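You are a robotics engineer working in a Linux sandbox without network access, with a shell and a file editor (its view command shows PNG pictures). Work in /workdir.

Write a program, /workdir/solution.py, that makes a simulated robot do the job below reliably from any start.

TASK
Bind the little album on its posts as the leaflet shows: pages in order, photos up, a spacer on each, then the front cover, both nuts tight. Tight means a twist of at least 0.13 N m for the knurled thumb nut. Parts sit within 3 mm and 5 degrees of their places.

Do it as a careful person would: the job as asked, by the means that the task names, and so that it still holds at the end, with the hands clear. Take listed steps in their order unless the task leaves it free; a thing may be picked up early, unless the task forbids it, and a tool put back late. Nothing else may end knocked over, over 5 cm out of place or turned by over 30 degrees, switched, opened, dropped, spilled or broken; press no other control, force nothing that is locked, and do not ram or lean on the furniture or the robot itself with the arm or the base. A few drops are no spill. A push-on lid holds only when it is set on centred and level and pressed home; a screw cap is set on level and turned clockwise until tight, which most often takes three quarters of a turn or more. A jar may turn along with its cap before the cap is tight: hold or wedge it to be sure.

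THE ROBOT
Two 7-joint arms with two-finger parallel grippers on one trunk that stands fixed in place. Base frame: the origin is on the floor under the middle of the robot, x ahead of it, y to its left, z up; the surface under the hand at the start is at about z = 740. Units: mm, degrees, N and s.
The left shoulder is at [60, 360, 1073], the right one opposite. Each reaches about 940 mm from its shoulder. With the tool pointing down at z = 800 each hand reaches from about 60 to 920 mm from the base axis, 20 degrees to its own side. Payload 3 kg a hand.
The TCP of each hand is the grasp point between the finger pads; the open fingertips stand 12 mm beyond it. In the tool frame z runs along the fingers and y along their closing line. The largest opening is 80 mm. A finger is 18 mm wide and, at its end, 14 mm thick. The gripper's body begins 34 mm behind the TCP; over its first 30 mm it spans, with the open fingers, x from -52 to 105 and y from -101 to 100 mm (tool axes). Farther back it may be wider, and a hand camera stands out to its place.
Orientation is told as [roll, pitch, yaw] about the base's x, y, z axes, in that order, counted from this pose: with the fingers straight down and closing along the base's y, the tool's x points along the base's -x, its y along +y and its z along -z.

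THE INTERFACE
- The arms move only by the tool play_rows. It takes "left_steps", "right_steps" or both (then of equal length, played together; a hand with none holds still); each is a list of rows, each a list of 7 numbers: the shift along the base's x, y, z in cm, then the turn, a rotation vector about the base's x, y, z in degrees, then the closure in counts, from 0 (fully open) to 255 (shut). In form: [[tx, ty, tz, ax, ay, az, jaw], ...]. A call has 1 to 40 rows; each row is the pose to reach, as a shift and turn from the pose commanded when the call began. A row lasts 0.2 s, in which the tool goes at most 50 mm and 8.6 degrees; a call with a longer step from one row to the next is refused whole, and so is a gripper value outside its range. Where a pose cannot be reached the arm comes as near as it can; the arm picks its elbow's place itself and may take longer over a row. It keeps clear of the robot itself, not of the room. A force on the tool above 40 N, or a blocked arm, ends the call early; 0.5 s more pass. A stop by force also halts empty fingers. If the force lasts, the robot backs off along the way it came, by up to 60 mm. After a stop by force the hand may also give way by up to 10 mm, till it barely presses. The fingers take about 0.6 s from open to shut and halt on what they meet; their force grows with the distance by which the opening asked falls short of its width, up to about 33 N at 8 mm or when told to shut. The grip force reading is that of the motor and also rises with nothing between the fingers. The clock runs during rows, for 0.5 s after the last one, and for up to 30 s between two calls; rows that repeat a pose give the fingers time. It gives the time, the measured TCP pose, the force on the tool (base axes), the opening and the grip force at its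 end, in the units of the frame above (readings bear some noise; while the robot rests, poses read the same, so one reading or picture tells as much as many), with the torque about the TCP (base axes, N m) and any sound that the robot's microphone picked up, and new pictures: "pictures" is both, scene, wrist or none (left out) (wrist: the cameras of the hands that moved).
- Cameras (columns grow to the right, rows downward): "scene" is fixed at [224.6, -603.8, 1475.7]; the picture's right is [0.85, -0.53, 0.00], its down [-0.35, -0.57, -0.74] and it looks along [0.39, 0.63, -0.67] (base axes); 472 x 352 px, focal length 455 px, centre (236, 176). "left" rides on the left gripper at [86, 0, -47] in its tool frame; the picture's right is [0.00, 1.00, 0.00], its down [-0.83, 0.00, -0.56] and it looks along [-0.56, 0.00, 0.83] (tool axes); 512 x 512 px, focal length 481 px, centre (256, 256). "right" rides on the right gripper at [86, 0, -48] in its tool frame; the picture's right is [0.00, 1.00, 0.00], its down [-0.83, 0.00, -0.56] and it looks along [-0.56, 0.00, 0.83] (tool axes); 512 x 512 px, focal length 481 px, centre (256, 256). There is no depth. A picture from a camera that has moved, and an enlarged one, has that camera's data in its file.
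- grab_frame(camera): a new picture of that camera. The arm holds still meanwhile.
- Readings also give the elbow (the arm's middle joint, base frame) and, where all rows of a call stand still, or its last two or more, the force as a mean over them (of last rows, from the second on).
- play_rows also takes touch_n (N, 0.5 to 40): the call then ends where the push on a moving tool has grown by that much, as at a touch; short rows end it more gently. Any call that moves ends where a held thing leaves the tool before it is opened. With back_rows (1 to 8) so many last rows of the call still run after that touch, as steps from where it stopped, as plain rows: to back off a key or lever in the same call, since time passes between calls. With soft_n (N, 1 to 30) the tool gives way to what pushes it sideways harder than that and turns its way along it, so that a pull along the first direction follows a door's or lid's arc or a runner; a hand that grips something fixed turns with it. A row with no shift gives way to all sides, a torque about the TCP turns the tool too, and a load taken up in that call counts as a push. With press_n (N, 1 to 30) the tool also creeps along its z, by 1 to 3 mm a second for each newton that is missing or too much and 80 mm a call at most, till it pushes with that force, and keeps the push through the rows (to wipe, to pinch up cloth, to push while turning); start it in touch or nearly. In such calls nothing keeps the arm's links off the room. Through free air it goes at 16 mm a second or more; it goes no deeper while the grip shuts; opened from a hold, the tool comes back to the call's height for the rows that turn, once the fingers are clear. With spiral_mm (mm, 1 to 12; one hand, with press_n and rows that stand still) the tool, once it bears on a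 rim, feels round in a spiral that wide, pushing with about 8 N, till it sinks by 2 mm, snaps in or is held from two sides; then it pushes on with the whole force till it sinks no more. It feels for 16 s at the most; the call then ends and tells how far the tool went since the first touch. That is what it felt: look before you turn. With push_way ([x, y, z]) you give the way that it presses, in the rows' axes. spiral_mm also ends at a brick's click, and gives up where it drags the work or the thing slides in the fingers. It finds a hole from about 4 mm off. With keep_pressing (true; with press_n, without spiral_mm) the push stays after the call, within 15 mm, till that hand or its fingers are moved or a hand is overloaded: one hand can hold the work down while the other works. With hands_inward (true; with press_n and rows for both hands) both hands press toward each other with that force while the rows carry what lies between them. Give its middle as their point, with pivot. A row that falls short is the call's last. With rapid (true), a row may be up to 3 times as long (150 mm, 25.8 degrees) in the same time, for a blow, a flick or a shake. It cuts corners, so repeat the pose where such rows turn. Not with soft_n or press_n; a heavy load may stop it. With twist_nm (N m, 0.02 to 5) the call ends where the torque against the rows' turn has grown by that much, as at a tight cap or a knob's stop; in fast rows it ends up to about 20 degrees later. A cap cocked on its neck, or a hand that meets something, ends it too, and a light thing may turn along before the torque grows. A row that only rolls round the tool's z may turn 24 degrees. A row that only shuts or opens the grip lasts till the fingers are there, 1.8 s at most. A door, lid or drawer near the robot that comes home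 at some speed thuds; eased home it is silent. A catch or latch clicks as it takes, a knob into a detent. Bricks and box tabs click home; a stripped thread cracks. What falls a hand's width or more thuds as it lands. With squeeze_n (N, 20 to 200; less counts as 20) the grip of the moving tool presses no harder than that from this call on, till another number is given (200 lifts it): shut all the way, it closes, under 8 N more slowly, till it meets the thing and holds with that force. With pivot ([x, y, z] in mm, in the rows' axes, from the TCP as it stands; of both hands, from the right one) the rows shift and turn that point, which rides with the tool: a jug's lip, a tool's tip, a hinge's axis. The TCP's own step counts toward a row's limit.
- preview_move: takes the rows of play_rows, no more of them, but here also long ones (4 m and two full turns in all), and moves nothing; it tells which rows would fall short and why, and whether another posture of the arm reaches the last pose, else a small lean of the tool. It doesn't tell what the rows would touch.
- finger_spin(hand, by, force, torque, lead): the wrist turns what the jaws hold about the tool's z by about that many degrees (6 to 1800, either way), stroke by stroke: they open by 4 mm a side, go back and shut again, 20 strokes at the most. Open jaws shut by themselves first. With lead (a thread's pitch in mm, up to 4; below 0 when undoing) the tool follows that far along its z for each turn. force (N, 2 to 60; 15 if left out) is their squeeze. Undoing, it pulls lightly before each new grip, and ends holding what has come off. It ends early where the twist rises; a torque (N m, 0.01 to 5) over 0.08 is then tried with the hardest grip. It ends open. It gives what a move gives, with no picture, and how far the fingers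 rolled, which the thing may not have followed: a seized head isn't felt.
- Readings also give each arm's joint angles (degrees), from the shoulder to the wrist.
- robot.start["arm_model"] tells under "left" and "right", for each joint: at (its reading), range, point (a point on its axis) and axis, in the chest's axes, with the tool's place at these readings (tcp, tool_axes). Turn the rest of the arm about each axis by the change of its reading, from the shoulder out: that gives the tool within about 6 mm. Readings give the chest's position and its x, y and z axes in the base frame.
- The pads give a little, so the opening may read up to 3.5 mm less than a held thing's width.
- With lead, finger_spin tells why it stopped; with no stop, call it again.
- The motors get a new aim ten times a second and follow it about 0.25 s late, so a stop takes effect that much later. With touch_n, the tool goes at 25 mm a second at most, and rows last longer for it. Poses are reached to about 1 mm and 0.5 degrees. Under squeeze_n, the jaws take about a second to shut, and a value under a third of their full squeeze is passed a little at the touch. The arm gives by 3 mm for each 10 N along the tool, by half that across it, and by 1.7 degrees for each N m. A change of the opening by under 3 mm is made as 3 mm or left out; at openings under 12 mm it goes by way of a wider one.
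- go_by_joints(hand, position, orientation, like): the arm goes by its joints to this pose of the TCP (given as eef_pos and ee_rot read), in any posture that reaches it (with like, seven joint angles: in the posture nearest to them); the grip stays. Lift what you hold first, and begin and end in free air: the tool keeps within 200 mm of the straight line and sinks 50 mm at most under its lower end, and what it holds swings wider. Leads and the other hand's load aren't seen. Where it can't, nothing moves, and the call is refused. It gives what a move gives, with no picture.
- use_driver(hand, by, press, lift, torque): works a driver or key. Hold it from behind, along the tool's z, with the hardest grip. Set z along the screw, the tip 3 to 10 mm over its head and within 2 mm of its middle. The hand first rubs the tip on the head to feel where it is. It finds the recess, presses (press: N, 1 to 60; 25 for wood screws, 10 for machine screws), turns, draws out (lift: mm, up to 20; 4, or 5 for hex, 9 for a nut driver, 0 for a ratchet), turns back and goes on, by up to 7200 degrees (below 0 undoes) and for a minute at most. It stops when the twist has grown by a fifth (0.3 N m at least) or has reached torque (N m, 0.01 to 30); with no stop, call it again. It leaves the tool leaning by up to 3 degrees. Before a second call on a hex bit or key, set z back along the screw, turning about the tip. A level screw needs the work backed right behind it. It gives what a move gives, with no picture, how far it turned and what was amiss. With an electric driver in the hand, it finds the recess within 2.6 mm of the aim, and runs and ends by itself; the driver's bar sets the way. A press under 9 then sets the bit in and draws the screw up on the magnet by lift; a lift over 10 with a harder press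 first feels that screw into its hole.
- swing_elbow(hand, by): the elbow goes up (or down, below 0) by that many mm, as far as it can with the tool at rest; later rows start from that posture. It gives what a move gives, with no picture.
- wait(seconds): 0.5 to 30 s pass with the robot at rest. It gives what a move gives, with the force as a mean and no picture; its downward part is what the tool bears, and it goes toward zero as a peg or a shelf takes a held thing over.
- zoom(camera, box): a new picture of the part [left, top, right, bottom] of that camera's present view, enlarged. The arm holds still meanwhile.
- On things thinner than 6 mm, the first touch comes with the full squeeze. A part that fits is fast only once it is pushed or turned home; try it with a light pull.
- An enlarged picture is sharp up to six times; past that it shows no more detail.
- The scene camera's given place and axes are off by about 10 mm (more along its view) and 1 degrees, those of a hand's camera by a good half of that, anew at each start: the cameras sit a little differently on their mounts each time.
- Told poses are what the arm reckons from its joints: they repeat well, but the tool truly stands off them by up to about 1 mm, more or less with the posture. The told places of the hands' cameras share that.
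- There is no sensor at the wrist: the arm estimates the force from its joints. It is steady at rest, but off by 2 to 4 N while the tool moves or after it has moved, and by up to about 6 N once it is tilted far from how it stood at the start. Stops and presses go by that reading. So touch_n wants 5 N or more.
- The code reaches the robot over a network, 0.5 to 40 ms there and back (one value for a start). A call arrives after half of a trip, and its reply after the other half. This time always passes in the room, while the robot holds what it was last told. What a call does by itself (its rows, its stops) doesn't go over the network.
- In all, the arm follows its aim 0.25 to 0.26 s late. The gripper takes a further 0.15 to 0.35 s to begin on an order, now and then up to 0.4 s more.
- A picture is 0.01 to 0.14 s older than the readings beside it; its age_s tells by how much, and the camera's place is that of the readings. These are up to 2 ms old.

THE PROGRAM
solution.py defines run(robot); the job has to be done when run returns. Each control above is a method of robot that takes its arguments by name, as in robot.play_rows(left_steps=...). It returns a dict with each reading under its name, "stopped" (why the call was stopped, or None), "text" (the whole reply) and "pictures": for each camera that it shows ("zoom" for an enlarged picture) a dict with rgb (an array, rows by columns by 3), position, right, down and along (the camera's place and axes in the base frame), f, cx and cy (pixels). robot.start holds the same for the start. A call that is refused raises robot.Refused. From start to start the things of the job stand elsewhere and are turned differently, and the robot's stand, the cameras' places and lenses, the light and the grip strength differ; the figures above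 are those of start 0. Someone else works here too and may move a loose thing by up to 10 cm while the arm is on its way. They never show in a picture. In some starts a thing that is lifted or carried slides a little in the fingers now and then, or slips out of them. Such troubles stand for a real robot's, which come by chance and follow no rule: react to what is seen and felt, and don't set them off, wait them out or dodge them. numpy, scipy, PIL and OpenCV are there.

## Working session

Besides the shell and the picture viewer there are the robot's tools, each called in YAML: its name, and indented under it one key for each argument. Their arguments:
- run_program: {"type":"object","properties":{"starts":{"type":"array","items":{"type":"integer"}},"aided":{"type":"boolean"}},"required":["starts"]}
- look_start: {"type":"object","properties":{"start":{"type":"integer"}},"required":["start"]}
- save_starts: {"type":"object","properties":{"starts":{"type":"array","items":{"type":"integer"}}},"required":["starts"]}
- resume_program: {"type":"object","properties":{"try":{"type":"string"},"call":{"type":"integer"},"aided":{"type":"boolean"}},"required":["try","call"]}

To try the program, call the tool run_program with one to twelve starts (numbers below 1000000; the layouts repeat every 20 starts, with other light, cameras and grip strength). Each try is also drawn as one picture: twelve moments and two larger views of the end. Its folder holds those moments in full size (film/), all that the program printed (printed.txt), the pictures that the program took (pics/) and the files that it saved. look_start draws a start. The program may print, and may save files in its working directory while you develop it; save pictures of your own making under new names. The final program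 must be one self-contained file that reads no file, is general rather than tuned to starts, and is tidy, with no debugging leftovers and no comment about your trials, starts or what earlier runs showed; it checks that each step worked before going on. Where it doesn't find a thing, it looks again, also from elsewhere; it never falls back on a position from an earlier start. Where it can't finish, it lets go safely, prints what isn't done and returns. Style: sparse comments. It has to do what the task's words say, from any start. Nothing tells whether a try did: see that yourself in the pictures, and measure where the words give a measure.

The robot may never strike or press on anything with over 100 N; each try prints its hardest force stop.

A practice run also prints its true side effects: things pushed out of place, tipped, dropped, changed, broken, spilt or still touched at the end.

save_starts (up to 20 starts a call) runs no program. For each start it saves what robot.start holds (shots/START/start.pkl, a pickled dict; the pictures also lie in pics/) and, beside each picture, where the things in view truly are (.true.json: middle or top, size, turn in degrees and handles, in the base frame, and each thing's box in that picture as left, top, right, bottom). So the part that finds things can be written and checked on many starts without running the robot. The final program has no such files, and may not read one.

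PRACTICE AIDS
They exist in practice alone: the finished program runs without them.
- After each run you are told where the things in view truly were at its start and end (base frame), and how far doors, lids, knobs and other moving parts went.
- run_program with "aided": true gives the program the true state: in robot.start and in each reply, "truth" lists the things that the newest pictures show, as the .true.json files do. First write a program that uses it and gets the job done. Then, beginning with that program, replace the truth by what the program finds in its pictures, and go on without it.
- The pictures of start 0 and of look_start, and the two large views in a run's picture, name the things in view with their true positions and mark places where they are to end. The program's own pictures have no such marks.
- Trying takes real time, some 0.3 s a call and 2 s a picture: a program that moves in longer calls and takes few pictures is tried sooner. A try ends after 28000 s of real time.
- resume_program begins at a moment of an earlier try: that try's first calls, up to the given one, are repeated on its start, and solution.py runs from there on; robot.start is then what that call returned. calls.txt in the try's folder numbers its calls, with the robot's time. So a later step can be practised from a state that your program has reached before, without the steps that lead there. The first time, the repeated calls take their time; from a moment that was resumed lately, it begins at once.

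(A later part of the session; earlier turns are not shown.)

run_program:
  starts: [25,30,31,32,1004,1005,1008,1013,1014,1016,1017,1019]
  aided: true

```text
start 25: the program ran to its end; ended at 1106 s after 785 calls; force stops 0; side effects: none; picture: runs/023_start25/film.png
truly, at the start (base frame, mm): red album page middle [695.0, -280.0, 767.0], turned -90.0 degrees; spacer strip middle [755.0, 255.0, 766.0], turned 0.0 degrees; yellow album page middle [585.0, 140.0, 767.0], turned -90.0 degrees; spacer strip middle [755.0, 310.0, 766.0], turned 0.0 degrees; green album page middle [805.0, 140.0, 767.0], turned -90.0 degrees; spacer strip middle [755.0, -395.0, 766.0], turned 0.0 degrees; teal album page middle [585.0, -280.0, 767.0], turned -90.0 degrees; spacer strip middle [755.0, -450.0, 766.0], turned 0.0 degrees; pink album page middle [695.0, 140.0, 767.0], turned -90.0 degrees; spacer strip middle [565.0, -70.0, 766.0], turned -90.0 degrees; front cover middle [805.0, -280.0, 766.0], turned -90.0 degrees; knurled thumb nut middle [630.0, -35.0, 759.0], turned -90.0 degrees; knurled thumb nut middle [627.0, -124.0, 759.0], turned 14.0 degrees; grey project board middle [695.0, -70.0, 755.0], turned -90.0 degrees; back cover middle [735.0, -70.0, 792.0], turned -90.0 degrees
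truly, at the end (base frame, mm): red album page middle [734.0, -71.0, 773.0], turned -90.0 degrees; yellow album page middle [734.0, -71.0, 780.0], turned -90.0 degrees; spacer strip middle [754.0, -71.0, 803.0], turned -91.0 degrees; green album page middle [734.0, -71.0, 787.0], turned -90.0 degrees; teal album page middle [734.0, -71.0, 794.0], turned -90.0 degrees; pink album page middle [734.0, -70.0, 801.0], turned -91.0 degrees; front cover middle [734.0, -71.0, 807.0], turned -91.0 degrees; knurled thumb nut middle [755.0, -120.0, 814.0], turned -105.0 degrees; knurled thumb nut middle [755.0, -20.0, 814.0], turned -38.0 degrees
The album is bound; the nuts hold against 0.17 and 0.20 N m.

start 30: the program ran to its end; ended at 922 s after 602 calls; force stops 0; side effects: none; picture: runs/023_start30/film.png
truly, at the start (base frame, mm): red album page middle [645.0, -330.0, 767.0], turned -90.0 degrees; spacer strip middle [705.0, 205.0, 766.0], turned 0.0 degrees; yellow album page middle [535.0, 90.0, 767.0], turned -90.0 degrees; spacer strip middle [705.0, 260.0, 766.0], turned 0.0 degrees; green album page middle [755.0, 90.0, 767.0], turned -90.0 degrees; spacer strip middle [705.0, -445.0, 766.0], turned 0.0 degrees; teal album page middle [535.0, -330.0, 767.0], turned -90.0 degrees; spacer strip middle [705.0, -500.0, 766.0], turned 0.0 degrees; pink album page middle [645.0, 90.0, 767.0], turned -90.0 degrees; spacer strip middle [515.0, -120.0, 766.0], turned -90.0 degrees; front cover middle [755.0, -330.0, 766.0], turned -90.0 degrees; knurled thumb nut middle [598.0, -91.0, 759.0], turned 132.0 degrees; knurled thumb nut middle [580.0, -155.0, 759.0], turned -90.0 degrees; back cover middle [685.0, -120.0, 792.0], turned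 -90.0 degrees; grey project board middle [645.0, -120.0, 755.0], turned -90.0 degrees
truly, at the end (base frame, mm): red album page middle [685.0, -120.0, 773.0], turned -90.0 degrees; spacer strip middle [705.0, -121.0, 796.0], turned -90.0 degrees; yellow album page middle [685.0, -121.0, 780.0], turned -90.0 degrees; spacer strip middle [705.0, -121.0, 803.0], turned -90.0 degrees; green album page middle [684.0, -121.0, 787.0], turned -90.0 degrees; spacer strip middle [704.0, -121.0, 782.0], turned 90.0 degrees; teal album page middle [685.0, -121.0, 794.0], turned -91.0 degrees; spacer strip middle [705.0, -121.0, 789.0], turned 90.0 degrees; pink album page middle [685.0, -121.0, 801.0], turned -90.0 degrees; spacer strip middle [704.0, -121.0, 775.0], turned -90.0 degrees; front cover middle [685.0, -121.0, 806.0], turned -90.0 degrees; knurled thumb nut middle [705.0, -70.0, 814.0], turned -161.0 degrees
The album is bound; the nuts hold against 0.22 and 0.25 N m.

start 31: the program ran to its end; ended at 990 s after 661 calls; force stops 0; side effects: none; picture: runs/023_start31/film.png
truly, at the start (base frame, mm): red album page middle [695.0, -230.0, 767.0], turned -90.0 degrees; spacer strip middle [755.0, 305.0, 766.0], turned 0.0 degrees; yellow album page middle [585.0, 190.0, 767.0], turned -90.0 degrees; spacer strip middle [755.0, 360.0, 766.0], turned 0.0 degrees; green album page middle [805.0, 190.0, 767.0], turned -90.0 degrees; spacer strip middle [755.0, -345.0, 766.0], turned 0.0 degrees; teal album page middle [585.0, -230.0, 767.0], turned -90.0 degrees; spacer strip middle [755.0, -400.0, 766.0], turned 0.0 degrees; pink album page middle [695.0, 190.0, 767.0], turned -90.0 degrees; spacer strip middle [565.0, -20.0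, 766.0], turned -90.0 degrees; front cover middle [805.0, -230.0, 766.0], turned -90.0 degrees; knurled thumb nut middle [614.0, 22.0, 759.0], turned -89.0 degrees; knurled thumb nut middle [630.0, -55.0, 759.0], turned -90.0 degrees; grey project board middle [695.0, -20.0, 755.0], turned -90.0 degrees; back cover middle [735.0, -20.0, 792.0], turned -90.0 degrees
truly, at the end (base frame, mm): red album page middle [735.0, -20.0, 773.0], turned -91.0 degrees; spacer strip middle [755.0, -20.0, 782.0], turned -91.0 degrees; yellow album page middle [735.0, -20.0, 780.0], turned -91.0 degrees; spacer strip middle [755.0, -20.0, 789.0], turned -90.0 degrees; green album page middle [735.0, -20.0, 787.0], turned -91.0 degrees; spacer strip middle [756.0, -20.0, 796.0], turned 90.0 degrees; teal album page middle [736.0, -19.0, 794.0], turned -90.0 degrees; spacer strip middle [755.0, -20.0, 803.0], turned 89.0 degrees; pink album page middle [735.0, -20.0, 801.0], turned -91.0 degrees; spacer strip middle [755.0, -19.0, 775.0], turned -91.0 degrees; front cover middle [736.0, -20.0, 807.0], turned -90.0 degrees; knurled thumb nut middle [755.0, 30.0, 814.0], turned 153.0 degrees; knurled thumb nut middle [755.0, -70.0, 814.0], turned -139.0 degrees
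The album is bound; the nuts hold against 0.22 and 0.17 N m.

start 32: the program ran to its end; ended at 1090 s after 781 calls; force stops 0; side effects: none; picture: runs/023_start32/film.png
truly, at the start (base frame, mm): red album page middle [645.0, -380.0, 767.0], turned -90.0 degrees; spacer strip middle [705.0, 155.0, 766.0], turned 0.0 degrees; yellow album page middle [535.0, 40.0, 767.0], turned -90.0 degrees; spacer strip middle [705.0, 210.0, 766.0], turned 0.0 degrees; green album page middle [755.0, 40.0, 767.0], turned -90.0 degrees; spacer strip middle [705.0, -495.0, 766.0], turned 0.0 degrees; teal album page middle [535.0, -380.0, 767.0], turned -90.0 degrees; spacer strip middle [705.0, -550.0, 766.0], turned 0.0 degrees; pink album page middle [645.0, 40.0, 767.0], turned -90.0 degrees; spacer strip middle [515.0, -170.0, 766.0], turned -90.0 degrees; front cover middle [755.0, -380.0, 766.0], turned -90.0 degrees; knurled thumb nut middle [580.0, -135.0, 759.0], turned -90.0 degrees; knurled thumb nut middle [596.0, -194.0, 759.0], turned 65.0 degrees
truly, at the end (base frame, mm): red album page middle [685.0, -171.0, 773.0], turned -90.0 degrees; spacer strip middle [705.0, -171.0, 796.0], turned 90.0 degrees; yellow album page middle [685.0, -171.0, 780.0], turned -90.0 degrees; spacer strip middle [705.0, -171.0, 803.0], turned -90.0 degrees; green album page middle [686.0, -170.0, 787.0], turned -90.0 degrees; spacer strip middle [705.0, -171.0, 782.0], turned 89.0 degrees; teal album page middle [686.0, -171.0, 794.0], turned -91.0 degrees; spacer strip middle [705.0, -171.0, 789.0], turned 90.0 degrees; pink album page middle [685.0, -171.0, 801.0], turned -91.0 degrees; spacer strip middle [706.0, -171.0, 775.0], turned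 -91.0 degrees; front cover middle [685.0, -171.0, 807.0], turned -90.0 degrees; knurled thumb nut middle [705.0, -121.0, 814.0], turned -106.0 degrees; knurled thumb nut middle [705.0, -221.0, 814.0], turned 58.0 degrees
The album is bound; the nuts hold against 0.14 and 0.17 N m.

start 1004: the program ran to its end; ended at 717 s after 307 calls; force stops 0; side effects: none; picture: runs/023_start1004/film.png
truly, at the start (base frame, mm): red album page middle [695.0, -380.0, 767.0], turned -90.0 degrees; spacer strip middle [755.0, 155.0, 766.0], turned 0.0 degrees; yellow album page middle [585.0, 40.0, 767.0], turned -90.0 degrees; spacer strip middle [755.0, 210.0, 766.0], turned 0.0 degrees; green album page middle [805.0, 40.0, 767.0], turned -90.0 degrees; spacer strip middle [755.0, -495.0, 766.0], turned 0.0 degrees; teal album page middle [585.0, -380.0, 767.0], turned -90.0 degrees; spacer strip middle [755.0, -550.0, 766.0], turned 0.0 degrees; pink album page middle [695.0, 40.0, 767.0], turned -90.0 degrees; spacer strip middle [565.0, -170.0, 766.0], turned -90.0 degrees; front cover middle [805.0, -380.0, 766.0], turned -90.0 degrees; knurled thumb nut middle [630.0, -135.0, 759.0], turned -90.0 degrees; knurled thumb nut middle [630.0, -205.0, 759.0], turned -90.0 degrees; grey project board middle [695.0, -170.0, 755.0], turned -90.0 degrees; back cover middle [735.0, -170.0, 792.0], turned -90.0 degrees; red twine middle [812.0, 312.0, 745.0]
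truly, at the end (base frame, mm): red album page middle [735.0, -170.0, 773.0], turned -90.0 degrees; spacer strip middle [755.0, 155.0, 766.0], turned 0.0 degrees; yellow album page middle [647.0, -52.0, 767.0], turned -91.0 degrees; spacer strip middle [755.0, 210.0, 766.0], turned 0.0 degrees; green album page middle [805.0, 40.0, 767.0], turned -90.0 degrees; spacer strip middle [755.0, -170.0, 775.0], turned 90.0 degrees; teal album page middle [585.0, -380.0, 767.0], turned -90.0 degrees; spacer strip middle [755.0, -550.0, 766.0], turned 0.0 degrees; pink album page middle [695.0, 40.0, 767.0], turned -90.0 degrees; spacer strip middle [706.0, -170.0, 776.0], turned -90.0 degrees; front cover middle [805.0, -380.0, 766.0], turned -90.0 degrees; knurled thumb nut middle [630.0, -135.0, 759.0], turned -90.0 degrees; knurled thumb nut middle [630.0, -205.0, 759.0], turned -90.0 degrees
Trying again: the right arm stopped: dropped for practice.
Trying again: the right arm stopped: dropped for practice.
Trying again: the right arm stopped: dropped for practice.
Trying again: no yellow page is in sight.
Trying again: the yellow page is not where it was.
Trying again: the yellow page is not where it was.
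Trying again: no yellow page is in sight.
Trying again: the yellow page is not where it was.
Trying again: the yellow page is not where it was.
Trying again: no yellow page is in sight.
Trying again: the yellow page is not where it was.
Trying again: the yellow page is not where it was.
Not done: the yellow page could not be put on. Still to go on: yellow page, green page, teal page, pink page, front cover, spacer, spacer, spacer, spacer, nut, nut.

start 1005: the program ran to its end; ended at 1174 s after 682 calls; force stops 0; side effects: none; picture: runs/023_start1005/film.png
truly, at the start (base frame, mm): red album page middle [695.0, -280.0, 767.0], turned -90.0 degrees; spacer strip middle [755.0, 255.0, 766.0], turned 0.0 degrees; yellow album page middle [585.0, 140.0, 767.0], turned -90.0 degrees; spacer strip middle [755.0, 310.0, 766.0], turned 0.0 degrees; green album page middle [805.0, 140.0, 767.0], turned -90.0 degrees; spacer strip middle [755.0, -395.0, 766.0], turned 0.0 degrees; teal album page middle [585.0, -280.0, 767.0], turned -90.0 degrees; spacer strip middle [755.0, -450.0, 766.0], turned 0.0 degrees; pink album page middle [695.0, 140.0, 767.0], turned -90.0 degrees; spacer strip middle [565.0, -70.0, 766.0], turned -90.0 degrees; front cover middle [805.0, -280.0, 766.0], turned -90.0 degrees; knurled thumb nut middle [630.0, -35.0, 759.0], turned -90.0 degrees; knurled thumb nut middle [627.0, -124.0, 759.0], turned 14.0 degrees; grey project board middle [695.0, -70.0, 755.0], turned -90.0 degrees; back cover middle [735.0, -70.0, 792.0], turned -90.0 degrees
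truly, at the end (base frame, mm): red album page middle [735.0, -69.0, 773.0], turned -90.0 degrees; spacer strip middle [750.0, -45.0, 797.0], turned -90.0 degrees; yellow album page middle [735.0, -69.0, 782.0], turned -90.0 degrees; spacer strip middle [756.0, -69.0, 807.0], turned -90.0 degrees; green album page middle [736.0, -69.0, 789.0], turned -90.0 degrees; teal album page middle [585.0, -280.0, 767.0], turned -90.0 degrees; pink album page middle [695.0, 140.0, 767.0], turned -90.0 degrees; spacer strip middle [706.0, -69.0, 779.0], turned -90.0 degrees; front cover middle [805.0, -280.0, 766.0], turned -90.0 degrees; knurled thumb nut middle [630.0, -35.0, 759.0], turned -90.0 degrees; knurled thumb nut middle [627.0, -124.0, 759.0], turned 14.0 degrees
Trying again: the right arm stopped: dropped for practice.
Trying again: the right arm stopped: dropped for practice.
Trying again: the right arm stopped: dropped for practice.
Trying again: the right arm stopped: dropped for practice.
Trying again: the left arm stopped: dropped for practice.
Trying again: the left arm stopped: dropped for practice.
Trying again: the spacer is not seen flat on the stack.
Trying again: the spacer is not seen flat on the stack.
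Trying again: the spacer is not seen flat on the stack.
Trying again: the spacer is not seen flat on the stack.
Trying again: the spacer is not seen flat on the stack.
Trying again: the spacer is not seen flat on the stack.
Trying again: the spacer is not seen flat on the stack.
Trying again: the spacer is not seen flat on the stack.
Trying again: no spacer is in sight.
Not done: the spacer could not be put on. Still to go on: teal page, pink page, front cover, spacer, spacer, spacer, nut, nut.

start 1008: the program ran to its end; ended at 677 s after 349 calls; force stops 0; side effects: none; picture: runs/023_start1008/film.png
truly, at the start (base frame, mm): red album page middle [695.0, -280.0, 767.0], turned -90.0 degrees; spacer strip middle [755.0, 255.0, 766.0], turned 0.0 degrees; yellow album page middle [585.0, 140.0, 767.0], turned -90.0 degrees; spacer strip middle [755.0, 310.0, 766.0], turned 0.0 degrees; green album page middle [805.0, 140.0, 767.0], turned -90.0 degrees; spacer strip middle [755.0, -395.0, 766.0], turned 0.0 degrees; teal album page middle [585.0, -280.0, 767.0], turned -90.0 degrees; spacer strip middle [755.0, -450.0, 766.0], turned 0.0 degrees; pink album page middle [695.0, 140.0, 767.0], turned -90.0 degrees; spacer strip middle [565.0, -70.0, 766.0], turned -90.0 degrees; front cover middle [805.0, -280.0, 766.0], turned -90.0 degrees; knurled thumb nut middle [617.0, -29.0, 759.0], turned -117.0 degrees; knurled thumb nut middle [630.0, -105.0, 759.0], turned -90.0 degrees; grey project board middle [695.0, -70.0, 755.0], turned -90.0 degrees; back cover middle [735.0, -70.0, 792.0], turned -90.0 degrees
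truly, at the end (base frame, mm): red album page middle [735.0, -69.0, 773.0], turned -90.0 degrees; spacer strip middle [756.0, -70.0, 782.0], turned -90.0 degrees; yellow album page middle [736.0, -70.0, 780.0], turned -90.0 degrees; spacer strip middle [755.0, 310.0, 766.0], turned 0.0 degrees; green album page middle [696.0, -24.0, 774.0], turned -90.0 degrees; spacer strip middle [755.0, -70.0, 775.0], turned 90.0 degrees; teal album page middle [585.0, -280.0, 767.0], turned -90.0 degrees; spacer strip middle [755.0, -336.0, 767.0], turned 27.0 degrees; pink album page middle [695.0, 140.0, 767.0], turned -90.0 degrees; spacer strip middle [638.0, -69.0, 764.0], turned -85.0 degrees; front cover middle [805.0, -280.0, 766.0], turned -90.0 degrees; knurled thumb nut middle [617.0, -29.0, 759.0], turned -117.0 degrees
Trying again: the right arm stopped: dropped for practice.
Trying again: the right arm stopped: dropped for practice.
Trying again: the right arm stopped: dropped for practice.
Trying again: the right arm stopped: dropped for practice.
Trying again: the left arm stopped: dropped for practice.
Trying again: no green page is in sight.
Trying again: no green page is in sight.
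Trying again: no green page is in sight.
Trying again: no green page is in sight.
Trying again: no green page is in sight.
Trying again: no green page is in sight.
Trying again: no green page is in sight.
Trying again: no green page is in sight.
Trying again: no green page is in sight.
Not done: the green page could not be put on. Still to go on: green page, teal page, pink page, front cover, spacer, spacer, spacer, nut, nut.

start 1013: the program ran to its end; ended at 1276 s after 665 calls; force stops 0; side effects: none; picture: runs/023_start1013/film.png
truly, at the start (base frame, mm): red album page middle [595.0, -230.0, 767.0], turned -90.0 degrees; spacer strip middle [655.0, 305.0, 766.0], turned 0.0 degrees; yellow album page middle [485.0, 190.0, 767.0], turned -90.0 degrees; spacer strip middle [655.0, 360.0, 766.0], turned 0.0 degrees; green album page middle [705.0, 190.0, 767.0], turned -90.0 degrees; spacer strip middle [655.0, -345.0, 766.0], turned 0.0 degrees; teal album page middle [485.0, -230.0, 767.0], turned -90.0 degrees; spacer strip middle [655.0, -400.0, 766.0], turned 0.0 degrees; pink album page middle [595.0, 190.0, 767.0], turned -90.0 degrees; spacer strip middle [465.0, -20.0, 766.0], turned -90.0 degrees; front cover middle [705.0, -230.0, 766.0], turned -90.0 degrees; knurled thumb nut middle [530.0, 15.0, 759.0], turned -90.0 degrees; knurled thumb nut middle [527.0, -38.0, 759.0], turned -170.0 degrees; back cover middle [635.0, -20.0, 792.0], turned -90.0 degrees; grey project board middle [595.0, -20.0, 755.0], turned -90.0 degrees
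truly, at the end (base frame, mm): red album page middle [635.0, -20.0, 773.0], turned -90.0 degrees; spacer strip middle [619.0, 23.0, 785.0], turned -77.0 degrees; yellow album page middle [635.0, -20.0, 780.0], turned -90.0 degrees; green album page middle [634.0, -20.0, 791.0], turned -90.0 degrees; teal album page middle [635.0, -20.0, 798.0], turned -90.0 degrees; pink album page middle [595.0, 190.0, 767.0], turned -90.0 degrees; spacer strip middle [588.0, -22.0, 756.0], turned -90.0 degrees; front cover middle [705.0, -230.0, 766.0], turned -90.0 degrees; knurled thumb nut middle [530.0, 15.0, 759.0], turned -90.0 degrees; knurled thumb nut middle [527.0, -38.0, 759.0], turned -170.0 degrees; red twine middle [712.0, 462.0, 745.0]
Trying again: the right arm stopped: dropped for practice.
Trying again: the right arm stopped: dropped for practice.
Trying again: the left arm stopped: dropped for practice.
Trying again: the left arm stopped: dropped for practice.
Trying again: the left arm stopped: dropped for practice.
Trying again: the right arm stopped: dropped for practice.
Trying again: the spacer is out of reach.
Trying again: the spacer is out of reach.
Trying again: the right arm stopped: stopped in row 1 (right hand): the held thing left the tool; the commanded pose is now the measured one.
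Trying again: the right arm stopped: dropped for practice.
Trying again: the spacer is out of reach.
Trying again: the spacer is out of reach.
Trying again: the spacer is not where it was.
Trying again: the spacer is out of reach.
Trying again: the spacer is out of reach.
Trying again: the spacer is not where it was.
Trying again: the spacer is out of reach.
Trying again: the spacer is out of reach.
Trying again: the spacer is not where it was.
Trying again: the spacer is out of reach.
Not done: the spacer could not be put on. Still to go on: pink page, front cover, spacer, spacer, nut, nut.

start 1014: the program ran to its end; ended at 1080 s after 610 calls; force stops 0; side effects: none; picture: runs/023_start1014/film.png
truly, at the start (base frame, mm): red album page middle [695.0, -180.0, 767.0], turned -90.0 degrees; spacer strip middle [755.0, 355.0, 766.0], turned 0.0 degrees; yellow album page middle [585.0, 240.0, 767.0], turned -90.0 degrees; spacer strip middle [755.0, 410.0, 766.0], turned 0.0 degrees; green album page middle [805.0, 240.0, 767.0], turned -90.0 degrees; spacer strip middle [755.0, -295.0, 766.0], turned 0.0 degrees; teal album page middle [585.0, -180.0, 767.0], turned -90.0 degrees; spacer strip middle [755.0, -350.0, 766.0], turned 0.0 degrees; pink album page middle [695.0, 240.0, 767.0], turned -90.0 degrees; spacer strip middle [565.0, 30.0, 766.0], turned -90.0 degrees; front cover middle [805.0, -180.0, 766.0], turned -90.0 degrees; knurled thumb nut middle [630.0, 65.0, 759.0], turned -90.0 degrees; knurled thumb nut middle [644.0, -6.0, 759.0], turned 46.0 degrees; back cover middle [735.0, 30.0, 792.0], turned -90.0 degrees; grey project board middle [695.0, 30.0, 755.0], turned -90.0 degrees
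truly, at the end (base frame, mm): red album page middle [736.0, 30.0, 773.0], turned -90.0 degrees; spacer strip middle [733.0, 51.0, 785.0], turned -90.0 degrees; yellow album page middle [735.0, 30.0, 780.0], turned -90.0 degrees; green album page middle [735.0, 29.0, 791.0], turned -90.0 degrees; spacer strip middle [790.0, 22.0, 756.0], turned 87.0 degrees; teal album page middle [735.0, 29.0, 798.0], turned -90.0 degrees; pink album page middle [695.0, 240.0, 767.0], turned -90.0 degrees; front cover middle [805.0, -180.0, 766.0], turned -90.0 degrees; knurled thumb nut middle [630.0, 65.0, 759.0], turned -90.0 degrees; knurled thumb nut middle [644.0, -6.0, 759.0], turned 46.0 degrees
Trying again: the right arm stopped: dropped for practice.
Trying again: the left arm stopped: dropped for practice.
Trying again: the left arm stopped: dropped for practice.
Trying again: the left arm stopped: dropped for practice.
Trying again: the left arm stopped: dropped for practice.
Trying again: the right arm stopped: dropped for practice.
Trying again: the spacer does not go on the posts.
Trying again: the right arm stopped: dropped for practice.
Trying again: the spacer is out of reach.
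Trying again: the spacer is out of reach.
Trying again: the spacer is out of reach.
Trying again: the spacer is out of reach.
Trying again: the spacer is out of reach.
Trying again: the spacer is out of reach.
Trying again: the spacer is out of reach.
Trying again: the spacer is out of reach.
Trying again: the spacer is out of reach.
Trying again: the spacer is out of reach.
Not done: the spacer could not be put on. Still to go on: pink page, front cover, spacer, spacer, nut, nut.

start 1016: the program ran to its end; ended at 525 s after 171 calls; force stops 0; side effects: none; picture: runs/023_start1016/film.png
truly, at the start (base frame, mm): red album page middle [545.0, -280.0, 767.0], turned -90.0 degrees; spacer strip middle [605.0, 255.0, 766.0], turned 0.0 degrees; yellow album page middle [435.0, 140.0, 767.0], turned -90.0 degrees; spacer strip middle [605.0, 310.0, 766.0], turned 0.0 degrees; green album page middle [655.0, 140.0, 767.0], turned -90.0 degrees; spacer strip middle [605.0, -395.0, 766.0], turned 0.0 degrees; teal album page middle [435.0, -280.0, 767.0], turned -90.0 degrees; spacer strip middle [605.0, -450.0, 766.0], turned 0.0 degrees; pink album page middle [545.0, 140.0, 767.0], turned -90.0 degrees; spacer strip middle [415.0, -70.0, 766.0], turned -90.0 degrees; front cover middle [655.0, -280.0, 766.0], turned -90.0 degrees; knurled thumb nut middle [461.0, -20.0, 759.0], turned 21.0 degrees; knurled thumb nut middle [480.0, -105.0, 759.0], turned -90.0 degrees; back cover middle [585.0, -70.0, 792.0], turned -90.0 degrees; grey project board middle [545.0, -70.0, 755.0], turned -90.0 degrees; red twine middle [662.0, 412.0, 745.0]
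truly, at the end (base frame, mm): red album page middle [584.0, -77.0, 796.0], turned -90.0 degrees; spacer strip middle [605.0, 255.0, 766.0], turned 0.0 degrees; yellow album page middle [435.0, 140.0, 767.0], turned -90.0 degrees; spacer strip middle [605.0, 310.0, 766.0], turned 0.0 degrees; green album page middle [655.0, 140.0, 767.0], turned -90.0 degrees; spacer strip middle [605.0, -395.0, 766.0], turned 0.0 degrees; teal album page middle [435.0, -280.0, 767.0], turned -90.0 degrees; spacer strip middle [605.0, -450.0, 766.0], turned 0.0 degrees; pink album page middle [545.0, 140.0, 767.0], turned -90.0 degrees; spacer strip middle [415.0, -70.0, 766.0], turned -90.0 degrees; front cover middle [655.0, -280.0, 766.0], turned -90.0 degrees; knurled thumb nut middle [461.0, -20.0, 759.0], turned 21.0 degrees; knurled thumb nut middle [480.0, -105.0, 759.0], turned -90.0 degrees; red twine middle [662.0, 412.0, 745.0]
Trying again: the right arm stopped: dropped for practice.
Trying again: the red page is out of reach.
Trying again: no red page is in sight.
Trying again: the red page is out of reach.
Trying again: the red page is out of reach.
Trying again: the red page is out of reach.
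Trying again: the red page is out of reach.
Trying again: the red page is out of reach.
Trying again: the red page is out of reach.
Trying again: the red page is out of reach.
Not done: the red page could not be put on. Still to go on: red page, yellow page, green page, teal page, pink page, front cover, spacer, spacer, spacer, spacer, spacer, nut, nut.

start 1017: the program ran to its end; ended at 648 s after 334 calls; force stops 0; side effects: none; picture: runs/023_start1017/film.png
truly, at the start (base frame, mm): red album page middle [645.0, -230.0, 767.0], turned -90.0 degrees; spacer strip middle [705.0, 305.0, 766.0], turned 0.0 degrees; yellow album page middle [535.0, 190.0, 767.0], turned -90.0 degrees; spacer strip middle [705.0, 360.0, 766.0], turned 0.0 degrees; green album page middle [755.0, 190.0, 767.0], turned -90.0 degrees; spacer strip middle [705.0, -345.0, 766.0], turned 0.0 degrees; teal album page middle [535.0, -230.0, 767.0], turned -90.0 degrees; spacer strip middle [705.0, -400.0, 766.0], turned 0.0 degrees; pink album page middle [645.0, 190.0, 767.0], turned -90.0 degrees; spacer strip middle [515.0, -20.0, 766.0], turned -90.0 degrees; front cover middle [755.0, -230.0, 766.0], turned -90.0 degrees; knurled thumb nut middle [580.0, 15.0, 759.0], turned -90.0 degrees; knurled thumb nut middle [580.0, -55.0, 759.0], turned -90.0 degrees; grey project board middle [645.0, -20.0, 755.0], turned -90.0 degrees; back cover middle [685.0, -20.0, 792.0], turned -90.0 degrees
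truly, at the end (base frame, mm): red album page middle [685.0, -20.0, 773.0], turned -90.0 degrees; spacer strip middle [705.0, 305.0, 766.0], turned 0.0 degrees; yellow album page middle [549.0, 177.0, 767.0], turned -79.0 degrees; spacer strip middle [705.0, 360.0, 766.0], turned 0.0 degrees; green album page middle [755.0, 190.0, 767.0], turned -90.0 degrees; spacer strip middle [705.0, -19.0, 775.0], turned 90.0 degrees; teal album page middle [535.0, -230.0, 767.0], turned -90.0 degrees; spacer strip middle [705.0, -400.0, 766.0], turned 0.0 degrees; pink album page middle [648.0, 191.0, 767.0], turned -88.0 degrees; spacer strip middle [665.0, -19.0, 779.0], turned -92.0 degrees; front cover middle [755.0, -230.0, 766.0], turned -90.0 degrees; knurled thumb nut middle [580.0, 15.0, 759.0], turned -90.0 degrees; knurled thumb nut middle [580.0, -55.0, 759.0], turned -90.0 degrees
Trying again: the right arm stopped: dropped for practice.
Trying again: the red page does not go on the posts.
Trying again: the right arm stopped: dropped for practice.
Trying again: the left arm stopped: dropped for practice.
Trying again: the yellow page is not in the fingers.
Trying again: the yellow page is not where it was.
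Trying again: no yellow page is in sight.
Trying again: no yellow page is in sight.
Trying again: no yellow page is in sight.
Trying again: no yellow page is in sight.
Trying again: no yellow page is in sight.
Trying again: no yellow page is in sight.
Trying again: no yellow page is in sight.
Not done: the yellow page could not be put on. Still to go on: yellow page, green page, teal page, pink page, front cover, spacer, spacer, spacer, spacer, nut, nut.

start 1019: the program ran to its end; ended at 886 s after 471 calls; force stops 0; side effects: none; picture: runs/023_start1019/film.png
truly, at the start (base frame, mm): red album page middle [545.0, -180.0, 767.0], turned -90.0 degrees; spacer strip middle [605.0, 355.0, 766.0], turned 0.0 degrees; yellow album page middle [435.0, 240.0, 767.0], turned -90.0 degrees; spacer strip middle [605.0, 410.0, 766.0], turned 0.0 degrees; green album page middle [655.0, 240.0, 767.0], turned -90.0 degrees; spacer strip middle [605.0, -295.0, 766.0], turned 0.0 degrees; teal album page middle [435.0, -180.0, 767.0], turned -90.0 degrees; spacer strip middle [605.0, -350.0, 766.0], turned 0.0 degrees; pink album page middle [545.0, 240.0, 767.0], turned -90.0 degrees; spacer strip middle [415.0, 30.0, 766.0], turned -90.0 degrees; front cover middle [655.0, -180.0, 766.0], turned -90.0 degrees; knurled thumb nut middle [480.0, 65.0, 759.0], turned -90.0 degrees; knurled thumb nut middle [480.0, -5.0, 759.0], turned -90.0 degrees; back cover middle [585.0, 30.0, 792.0], turned -90.0 degrees; grey project board middle [545.0, 30.0, 755.0], turned -90.0 degrees; album leaflet middle [858.0, 1.0, 873.0], turned -100.0 degrees
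truly, at the end (base frame, mm): red album page middle [584.0, 30.0, 773.0], turned -90.0 degrees; yellow album page middle [584.0, 30.0, 780.0], turned -90.0 degrees; spacer strip middle [605.0, 30.0, 794.0], turned -90.0 degrees; green album page middle [585.0, 30.0, 787.0], turned -90.0 degrees; teal album page middle [507.0, -10.0, 761.0], turned -92.0 degrees; spacer strip middle [588.0, 6.0, 792.0], turned 90.0 degrees; pink album page middle [545.0, 240.0, 767.0], turned -90.0 degrees; spacer strip middle [458.0, 30.0, 756.0], turned -90.0 degrees; front cover middle [655.0, -180.0, 766.0], turned -90.0 degrees; knurled thumb nut middle [480.0, 65.0, 759.0], turned -90.0 degrees; knurled thumb nut middle [480.0, -5.0, 759.0], turned -90.0 degrees; red twine middle [662.0, 512.0, 745.0]; yellow t-shirt middle [590.0, -736.0, 768.0], its own corners (two of the hem, then the upper outer ends) [[527.0, -718.0, 742.0], [556.0, -805.0, 742.0], [586.0, -832.0, 741.0], [546.0, -653.0, 741.0]], the middle of its top edge [690.0, -757.0, 742.0], 20% lying open
Trying again: the left arm stopped: dropped for practice.
Trying again: the left arm stopped: dropped for practice.
Trying again: the left arm stopped: dropped for practice.
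Trying again: the left arm stopped: dropped for practice.
Trying again: the left arm stopped: dropped for practice.
Trying again: the right arm stopped: dropped for practice.
Trying again: the right arm stopped: dropped for practice.
Trying again: no teal page is in sight.
Trying again: no teal page is in sight.
Trying again: no teal page is in sight.
Trying again: no teal page is in sight.
Trying again: no teal page is in sight.
Trying again: no teal page is in sight.
Trying again: no teal page is in sight.
Trying again: no teal page is in sight.
Trying again: no teal page is in sight.
Not done: the teal page could not be put on. Still to go on: teal page, pink page, front cover, spacer, spacer, nut, nut.
```

```bash
cd /workdir; for s in 25 30 31 32; do echo == $s; grep -E "twist|TROUBLE|nut at|strokes" runs/023_start$s/log.txt | cut -c1-160; done
```

```text
== 25
  strokes right 75 [-0.87 -0.5   0.  ] [ 0.  0. -1.]
[85]  nut at [-50.4   19.84  47.75] 0.99
[86]  nut at [-50.57  19.47  44.75] 0.98
[87]  nut at [-50.58  19.44  43.18] 0.95
  twist 0.16 0.03 7
  twist 0.13 0.03 14
  twist 0.14 0.02 21
  twist 0.14 0.02 28
  twist 0.14 0.02 35
  strokes right 75 [-0.87 -0.5   0.  ] [ 0.  0. -1.]
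[92]  nut at [49.29 20.41 47.66] 0.93
[93]  nut at [49.21 20.54 44.86] 0.9
[94]  nut at [49.42 20.28 42.82] 0.86
  twist 0.2 0.03 10
  strokes right 75 [-0.87 -0.5   0.  ] [ 0.  0. -1.]
[95]  nut at [-50.93  20.32  42.74] 0.97
  twist 0.15 0.04 7
  twist 0.14 0.03 15
  twist 0.17 0.03 23
== 30
  strokes right 75 [-0.87 -0.5   0.  ] [ 0.  0. -1.]
[85]  nut at [-49.91  19.54  47.91] 1.0
[86]  nut at [-49.88  19.67  44.67] 0.88
[87]  nut at [-50.04  20.32  43.04] 0.82
  twist 0.2 0.04 8
  strokes right 75 [-0.87 -0.5   0.  ] [ 0.  0. -1.]
[92]  nut at [50.19 19.63 47.82] 0.84
[93]  nut at [50.14 19.7  44.41] 0.8
[94]  nut at [50.06 19.87 42.99] 0.78
  twist 0.25 0.06 5
  strokes right 75 [-0.87 -0.5   0.  ] [ 0.  0. -1.]
[95]  nut at [-49.96  20.47  43.08] 0.83
  twist 0.22 0.04 6
== 31
  strokes left 75 [-0.87  0.5   0.  ] [ 0.  0. -1.]
[91]  nut at [-50.05  20.18  47.77] 0.95
[92]  nut at [-50.48  20.    44.11] 0.97
[93]  nut at [-50.65  20.14  42.9 ] 0.87
  twist 0.16 0.02 8
  strokes right 75 [-0.87 -0.5   0.  ] [ 0.  0. -1.]
[99]  nut at [50.44 19.57 48.09] 0.84
[100]  nut at [50.51 19.89 44.98] 0.83
[101]  nut at [50.2  19.91 42.43] 0.68
  twist 0.17 0.02 12
  strokes left 75 [-0.87  0.5   0.  ] [ 0.  0. -1.]
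[102]  nut at [-50.21  20.42  42.84] 0.91
  twist 0.22 0.02 11
== 32
  strokes right 75 [-0.87 -0.5   0.  ] [ 0.  0. -1.]
[88]  nut at [-49.99  19.69  47.99] 0.95
[89]  nut at [-50.03  19.64  44.4 ] 0.95
[90]  nut at [-49.93  19.76  43.01] 0.95
  twist 0.2 0.03 5
  strokes right 75 [-0.87 -0.5   0.  ] [ 0.  0. -1.]
[95]  nut at [49.97 20.34 48.08] 0.85
[96]  nut at [49.92 20.77 45.12] 0.85
[97]  nut at [50.06 21.07 43.22] 0.8
[98]  nut at [50.43 20.93 42.76] 0.76
  twist 0.16 0.03 5
  twist 0.17 0.02 10
  strokes right 75 [-0.87 -0.5   0.  ] [ 0.  0. -1.]
[99]  nut at [-49.97  20.07  43.14] 0.95
  twist 0.11 0.02 9
  twist 0.13 0.01 19
  twist 0.13 0.01 29
  twist 0.13 0.01 37
  twist 0.14 0.01 44
```

```bash
cd /workdir; for s in 1004 1005 1008 1013 ; do echo == $s; grep -E "DROP|TROUBLE|found|truth.*page|state" runs/023_start$s/log.txt | cut -c1-150 | head -40; done
```

```text
== 1004
DROP red 16 21 [ 734.28 -177.73  834.02]
TROUBLE the right arm stopped: dropped for practice
[18]   truth red album page [723.0, -189.0, 773.0] -90.0 0
   state_160.8
[19][20][21]  found red [ 723.71 -189.33  771.08] -89.67 0.23 1.76
DROP spacer 14 20 [ 735.55 -170.32  835.17]
TROUBLE the right arm stopped: dropped for practice
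   state_226.2
[32][33][34]  found spacer [ 722.03 -170.15  777.49] -90.07 1.07 1.48
DROP yellow 10 24 [659.74 -63.92 808.26]
TROUBLE the right arm stopped: dropped for practice
[44]   truth yellow album page [647.0, -52.0, 767.0] -91.0 19
   state_294.1
TROUBLE no yellow page is in sight
[51]   state_352.4
TROUBLE the yellow page is not where it was
[56]   truth yellow album page [647.0, -52.0, 767.0] -91.0 19
   state_387.8
TROUBLE the yellow page is not where it was
[64]   truth yellow album page [647.0, -52.0, 767.0] -91.0 19
   state_443.8
TROUBLE no yellow page is in sight
[71]   state_492.8
TROUBLE the yellow page is not where it was
[76]   truth yellow album page [647.0, -52.0, 767.0] -91.0 19
   state_525.5
TROUBLE the yellow page is not where it was
[84]   truth yellow album page [647.0, -52.0, 767.0] -91.0 19
   state_578.3
TROUBLE no yellow page is in sight
[91]   state_626.7
TROUBLE the yellow page is not where it was
[96]   truth yellow album page [647.0, -52.0, 767.0] -91.0 19
   state_658.7
TROUBLE the yellow page is not where it was
[104]   truth yellow album page [647.0, -52.0, 767.0] -91.0 19
   state_712.0
== 1005
DROP red 12 21 [ 724.41 -130.05  835.99]
TROUBLE the right arm stopped: dropped for practice
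[18]   truth red album page [720.0, -143.0, 773.0] -90.0 0
   state_160.6
[19][20][21]  found red [ 721.54 -142.72  771.25] -90.04 0.59 1.73
DROP spacer 13 20 [723.08 -69.8  826.36]
TROUBLE the right arm stopped: dropped for practice
   state_226.3
[32][33][34]  found spacer [708.37 -69.07 776.14] -90.13 37.33 1.61
DROP yellow 7 24 [636.24  69.62 799.6 ]
TROUBLE the right arm stopped: dropped for practice
[44]   truth yellow album page [628.0, 80.0, 763.0] -90.0 12
   state_296.0
[45][46][47]  found yellow [627.83  80.27 760.38] -90.09 12.2 1.64
DROP spacer 14 33 [ 756.16 -267.92  808.85]
TROUBLE the right arm stopped: dropped for practice
   state_421.1
[64][65][66]  found spacer [ 755.77 -280.43  768.19] -139.54 2.41 1.57
DROP green 9 33 [630.28  65.1  798.86]
TROUBLE the left arm stopped: dropped for practice
[80]   truth green album page [643.0, 93.0, 770.0] 42.0 10
   state_520.0
[81][82][83]  found green [644.05  92.81 766.68] 41.68 9.44 1.52
DROP spacer 23 28 [755.12 -43.54 835.59]
TROUBLE the left arm stopped: dropped for practice
   state_641.7
[99][100][101]  found spacer [745.48 -46.85 800.13] 90.63 54.96 1.26
TROUBLE the spacer is not seen flat on the stack
   state_723.2
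[113][114][115]  found spacer [755.51 -70.45 804.54] -89.82 19.74 1.3
TROUBLE the spacer is not seen flat on the stack
   state_783.0
[121][122][123]  found spacer [755.92 -69.98 804.82] -89.86 19.32 1.28
TROUBLE the spacer is not seen flat on the stack
   state_840.5
[129][130][131]  found spacer [755.79 -69.29 804.88] -89.91 19.26 1.31
TROUBLE the spacer is not seen flat on the stack
   state_897.9
[137][138][139]  found spacer [755.85 -68.73 805.15] -90.06 20.6 1.31
TROUBLE the spacer is not seen flat on the stack
== 1008
DROP red 16 21 [733.29 -78.76 833.85]
TROUBLE the right arm stopped: dropped for practice
[18]   truth red album page [723.0, -89.0, 773.0] -90.0 0
   state_156.1
[19][20][21]  found red [722.96 -90.94 771.25] -90.21 0.2 1.68
DROP spacer 7 20 [645.73 -71.14 803.84]
TROUBLE the right arm stopped: dropped for practice
   state_219.3
[32][33][34]  found spacer [637.31 -71.22 762.79] 94.63 24.5 1.75
DROP yellow 19 24 [730.06 -64.78 833.77]
TROUBLE the right arm stopped: dropped for practice
[44]   truth yellow album page [722.0, -51.0, 780.0] -90.0 0
   state_286.0
[45][46][47]  found yellow [722.07 -53.08 777.99] -90.43 0.46 1.71
DROP spacer 10 33 [ 754.17 -323.83  800.04]
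TROUBLE the right arm stopped: dropped for practice
   state_356.6
[58][59][60]  found spacer [ 755.06 -337.59  765.66] 27.11 10.38 1.58
DROP green 15 22 [745.78 -21.92 833.93]
TROUBLE the left arm stopped: dropped for practice
[71]   truth green album page [744.0, -25.0, 810.0] -93.0 57
   state_437.0
[72][73][74]  found green underside [695.58 -26.   774.89] -90.26 45.39 1.6
TROUBLE no green page is in sight
[75]   state_465.6
TROUBLE no green page is in sight
[79]   state_492.9
TROUBLE no green page is in sight
[83]   state_518.5
TROUBLE no green page is in sight
[87]   state_545.4
TROUBLE no green page is in sight
[91]   state_570.8
TROUBLE no green page is in sight
[95]   state_596.2
TROUBLE no green page is in sight
[99]   state_622.7
TROUBLE no green page is in sight
[103]   state_648.5
TROUBLE no green page is in sight
== 1013
DROP red 15 21 [631.37 -41.9  833.8 ]
TROUBLE the right arm stopped: dropped for practice
[18]   truth red album page [622.0, -58.0, 773.0] -89.0 0
   state_159.6
[19][20][21]  found red [622.59 -57.99 768.93] -89.37 1.05 1.32
DROP spacer 14 20 [635.19 -21.58 833.63]
TROUBLE the right arm stopped: dropped for practice
   state_255.6
[34][35][36]  found spacer [622.26 -21.06 775.48] -91.39 15.77 1.18
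DROP yellow 8 24 [543.84 108.68 802.39]
TROUBLE the left arm stopped: dropped for practice
[46]   truth yellow album page [536.0, 120.0, 762.0] -90.0 10
   state_324.4
[47][48][49]  found yellow [536.07 119.44 759.77] -89.29 10.66 1.71
DROP spacer 22 29 [655.79  16.49 835.4 ]
TROUBLE the left arm stopped: dropped for practice
   state_429.6
[64][65][66]  found spacer [588.32 -21.92 754.44] 90.05 3.25 1.69
DROP green 9 22 [670.84  86.93 837.89]
TROUBLE the left arm stopped: dropped for practice
[78]   truth green album page [670.0, 102.0, 792.0] -85.0 26
   state_520.4
[79][80][81]  found green [671.51 100.96 789.22] -84.51 26.12 1.66
DROP spacer 21 33 [ 655.69 -123.56  836.12]
TROUBLE the right arm stopped: dropped for practice
   state_642.8
[99][100][101]  found spacer [ 661.78 -140.78  751.53] 59.32 3.93 1.45
TROUBLE the spacer is out of reach
[102]   state_673.1
TROUBLE the spacer is out of reach
[106]   state_705.6
TROUBLE the right arm stopped: stopped in row 1 (right hand): the held thing left the tool; the commanded pose is now the measured one
   state_743.2
[114][115][116]  found spacer [ 666.83 -143.13  751.07] 60.62 3.15 1.61
DROP teal 4 24 [ 512.05 -192.55  790.08]
TROUBLE the right arm stopped: dropped for practice
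[137]   truth teal album page [503.0, -204.0, 767.0] -90.0 0
   state_883.0
[138][139][140]  found teal [ 503.84 -203.35  762.92] -90.79 1.01 1.41
TROUBLE the spacer is out of reach
```

```bash
cd /workdir; cat dev/load.py dev/show.py; grep -E "stroke " runs/023_start32/log.txt | tail -3 | cut -c1-600; for s in 1014 1016 1017 1019; do echo == $s; grep -E "DROP|TROUBLE|found|truth.*page" runs/023_start$s/log.txt | cut -c1-150 | head -24; done
```

```text
import sys, json, glob, pickle, os
from PIL import Image
exec(open('/workdir/dev/p1_vision.py').read()+open('/workdir/dev/p2_arm.py').read())
np.set_printoptions(precision=2,suppress=True,linewidth=200)
def log(*a): print(*[round(float(x), 3) if isinstance(x, (float, np.floating)) else x for x in a])
def pic(f):
    d=json.load(open(f[:-4]+'.json')); d['rgb']=np.array(Image.open(f).convert('RGB')); return d
def undump(f):
    d,extra=pickle.load(open(f,'rb')); v=View.__new__(View); v.__dict__.update(d); v.img=v.img.astype(np.float32); return v,extra
def draw(v,sets,out=None,k=2):
    im=cv2.resize(np.clip(v.img,0,255).astype(np.uint8),None,fx=k,fy=k,interpolation=cv2.INTER_CUBIC)
    for uv,col in sets:
        for u in uv: cv2.circle(im,tuple(int(round(a)) for a in (np.clip(u,-9,9999)+.5)*k-.5),1,col,-1)
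    if out: Image.fromarray(im).save(out)
    return im
exec(open('/workdir/dev/load.py').read())
# usage: show.py cols file.pkl ... ; overlays the expected pose (green) and refit edges (red)
cols=int(sys.argv[1]); ims=[]
for f in sys.argv[2:]:
    v,ex=undump(f); name=os.path.basename(f)[:-4]; kind=name.split('_')[-1]
    sets=[]
    T=ex.get('T'); T=v.tool@ex['H'] if 'H' in ex else T
    if 'nutpost' in name: kind='nut'
    if T is not None and kind in TINT:
        T2,fit=fit_part([v],kind,T,(6,3,3,1,6,2))
        e=part_edges(v,kind,T2,.7)
        sets=[(e.uv,(255,255,0))]
        if kind!='nut': sets.append((v.px(apply(T,outline(kind)[0])),(0,255,0)))
        print(name,'grey',v.grey,untwist(inv(T)@T2),round(fit,2))
    im=draw(v,sets,k=1).copy(); cv2.putText(im,f.split('/')[-2][4:]+' '+name,(4,14),0,.5,(255,255,0)); ims.append(im)
while len(ims)%cols: ims.append(0*ims[0])
Image.fromarray(np.vstack([np.hstack(ims[i:i+cols]) for i in range(0,len(ims),cols)])).save('/tmp/m.png')
    stroke 30 16.6 [-0.3  4.4  0.8] 21.1 1059.5 [-0.1  -0.11  0.02  0.23  0.12  0.02  0.15  0.07  0.02  0.12  0.13 -0.07  0.   -0.08 -0.05  0.06 -0.07  0.06  0.05  0.13  0.3   0.08] [16.  16.  16.  16.  16.3 16.6 16.6 16.6 17.  17.  17.  17.  17.  16.6 16.6 16.3 16.3 16.  16.  16.  16.3 16.6]
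    stroke 75 16.6 [ 3.1  3.9 -1. ] 21.1 1064.4
    stroke 30 16.3 [0.2 5.4 0.6] 21.1 1082.7 [-0.13 -0.1   0.14  0.18  0.21  0.18  0.12  0.14  0.16 -0.01  0.04 -0.02  0.    0.    0.02 -0.04  0.04 -0.08 -0.07 -0.03  0.1   0.14] [16.3 16.  16.  16.  16.  16.3 16.6 16.6 17.  17.  17.  17.  17.  17.  16.6 16.6 16.3 16.  16.  16.  16.  16.3]
== 1014
DROP red 5 21 [ 706.   -122.14  803.28]
TROUBLE the right arm stopped: dropped for practice
[18]   truth red album page [703.0, -135.0, 767.0] -90.0 7
[19][20][21]  found red [ 703.21 -135.95  763.73] -89.91 7.26 1.65
DROP spacer 7 20 [645.59  30.04 803.77]
TROUBLE the left arm stopped: dropped for practice
[32][33][34]  found spacer [632.19  29.6  765.31] -90.61 0.54 1.66
DROP yellow 8 24 [643.06 158.14 801.89]
TROUBLE the left arm stopped: dropped for practice
[44]   truth yellow album page [636.0, 169.0, 762.0] -90.0 10
[45][46][47]  found yellow [634.93 168.71 759.2 ] -90.19 10.8 1.68
DROP spacer 24 29 [754.6   38.76 833.45]
TROUBLE the left arm stopped: dropped for practice
[62][63][64]  found spacer [736.63  51.14 783.94] -90.37 0.26 1.63
DROP green 8 24 [642.63 158.33 801.57]
TROUBLE the left arm stopped: dropped for practice
[78]   truth green album page [636.0, 169.0, 762.0] -90.0 10
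[79][80][81]  found green [634.8  168.25 759.24] -89.96 9.71 1.62
DROP spacer 24 28 [755.98  12.21 837.76]
TROUBLE the right arm stopped: dropped for practice
[97][98][99]  found spacer [789.89  21.09 754.53] 87.63 1.68 1.49
TROUBLE the spacer does not go on the posts
DROP teal 8 24 [643.38 -99.92 802.78]
TROUBLE the right arm stopped: dropped for practice
== 1016
DROP red 17 21 [585.5  -70.23 834.96]
TROUBLE the right arm stopped: dropped for practice
[18]   truth red album page [584.0, -77.0, 796.0] -90.0 55
[19][20][21]  found red [587.1  -76.61 793.93] -90.05 55.34 1.45
TROUBLE the red page is out of reach
TROUBLE no red page is in sight
TROUBLE the red page is out of reach
TROUBLE the red page is out of reach
TROUBLE the red page is out of reach
TROUBLE the red page is out of reach
TROUBLE the red page is out of reach
TROUBLE the red page is out of reach
TROUBLE the red page is out of reach
== 1017
DROP red 14 21 [677.63 -54.87 832.68]
TROUBLE the right arm stopped: dropped for practice
[18]   truth red album page [672.0, -65.0, 773.0] -86.0 0
[19][20][21]  found red [671.71 -65.73 769.03] -86.26 0.04 1.69
TROUBLE the red page does not go on the posts
[33]   truth red album page [680.0, -19.0, 834.0] -91.0 1
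DROP spacer 14 20 [683.99 -19.89 833.07]
TROUBLE the right arm stopped: dropped for practice
[47][48][49]  found spacer [672.65 -20.59 775.9 ] -89.54 8.35 1.5
DROP yellow 10 24 [609.09  85.94 808.16]
TROUBLE the left arm stopped: dropped for practice
[59]   truth yellow album page [595.0, 98.0, 767.0] -93.0 20
TROUBLE the yellow page is not in the fingers
[69]   truth yellow album page [604.0, 97.0, 773.0] -94.0 34
TROUBLE the yellow page is not where it was
[71]   truth yellow album page [549.0, 177.0, 767.0] -79.0 180
[72][73][74]  found yellow underside [548.84 176.03 767.98] 100.71 0.56 1.69
TROUBLE no yellow page is in sight
TROUBLE no yellow page is in sight
TROUBLE no yellow page is in sight
TROUBLE no yellow page is in sight
TROUBLE no yellow page is in sight
TROUBLE no yellow page is in sight
TROUBLE no yellow page is in sight
== 1019
DROP red 9 21 [566.01 -69.17 834.37]
TROUBLE the left arm stopped: dropped for practice
[18]   truth red album page [563.0, -83.0, 771.0] -90.0 3
[19][20][21]  found red [563.85 -81.74 768.9 ] -89.91 3.25 1.63
DROP spacer 5 20 [470.79  30.45 796.22]
TROUBLE the left arm stopped: dropped for practice
[32][33][34]  found spacer [458.24  29.96 754.11] 90.36 1.32 1.84
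DROP yellow 6 24 [477.68 181.17 795.77]
TROUBLE the left arm stopped: dropped for practice
[44]   truth yellow album page [470.0, 192.0, 764.0] -90.0 14
[45][46][47]  found yellow [469.83 192.01 761.13] -89.51 14.12 1.65
DROP spacer 19 33 [605.15 160.68 816.27]
TROUBLE the left arm stopped: dropped for practice
[62][63][64]  found spacer [606.03 175.18 761.85] -56.92 10.26 1.81
DROP green 10 22 [616.39 124.41 834.95]
TROUBLE the left arm stopped: dropped for practice
[74]   truth green album page [622.0, 138.0, 797.0] -86.0 23
[75][76][77]  found green [622.66 137.3  794.4 ] -85.09 22.63 1.57
DROP spacer 28 33 [605.09  21.8  837.19]
TROUBLE the right arm stopped: dropped for practice
[92][93][94]  found spacer [589.14   7.62 791.4 ] -89.81 4.9 1.64
DROP teal 17 24 [564.42   2.92 834.78]
TROUBLE the right arm stopped: dropped for practice
[108]   truth teal album page [507.0, -10.0, 761.0] -92.0 171
```

```bash
cd /workdir; R=runs/023_start; python3 dev/show.py 4 $(ls ${R}1004/v046* ${R}1005/v099* ${R}1008/v072* ${R}1013/v114* ${R}1016/v019* ) $(ls ${R}1014/v*round* | tail -2 | head -1) $(ls ${R}1017/v*round* | tail -2 | head -1) $(ls ${R}1019/v*round* | tail -2 | head -1)
```

```text
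(no output)
```

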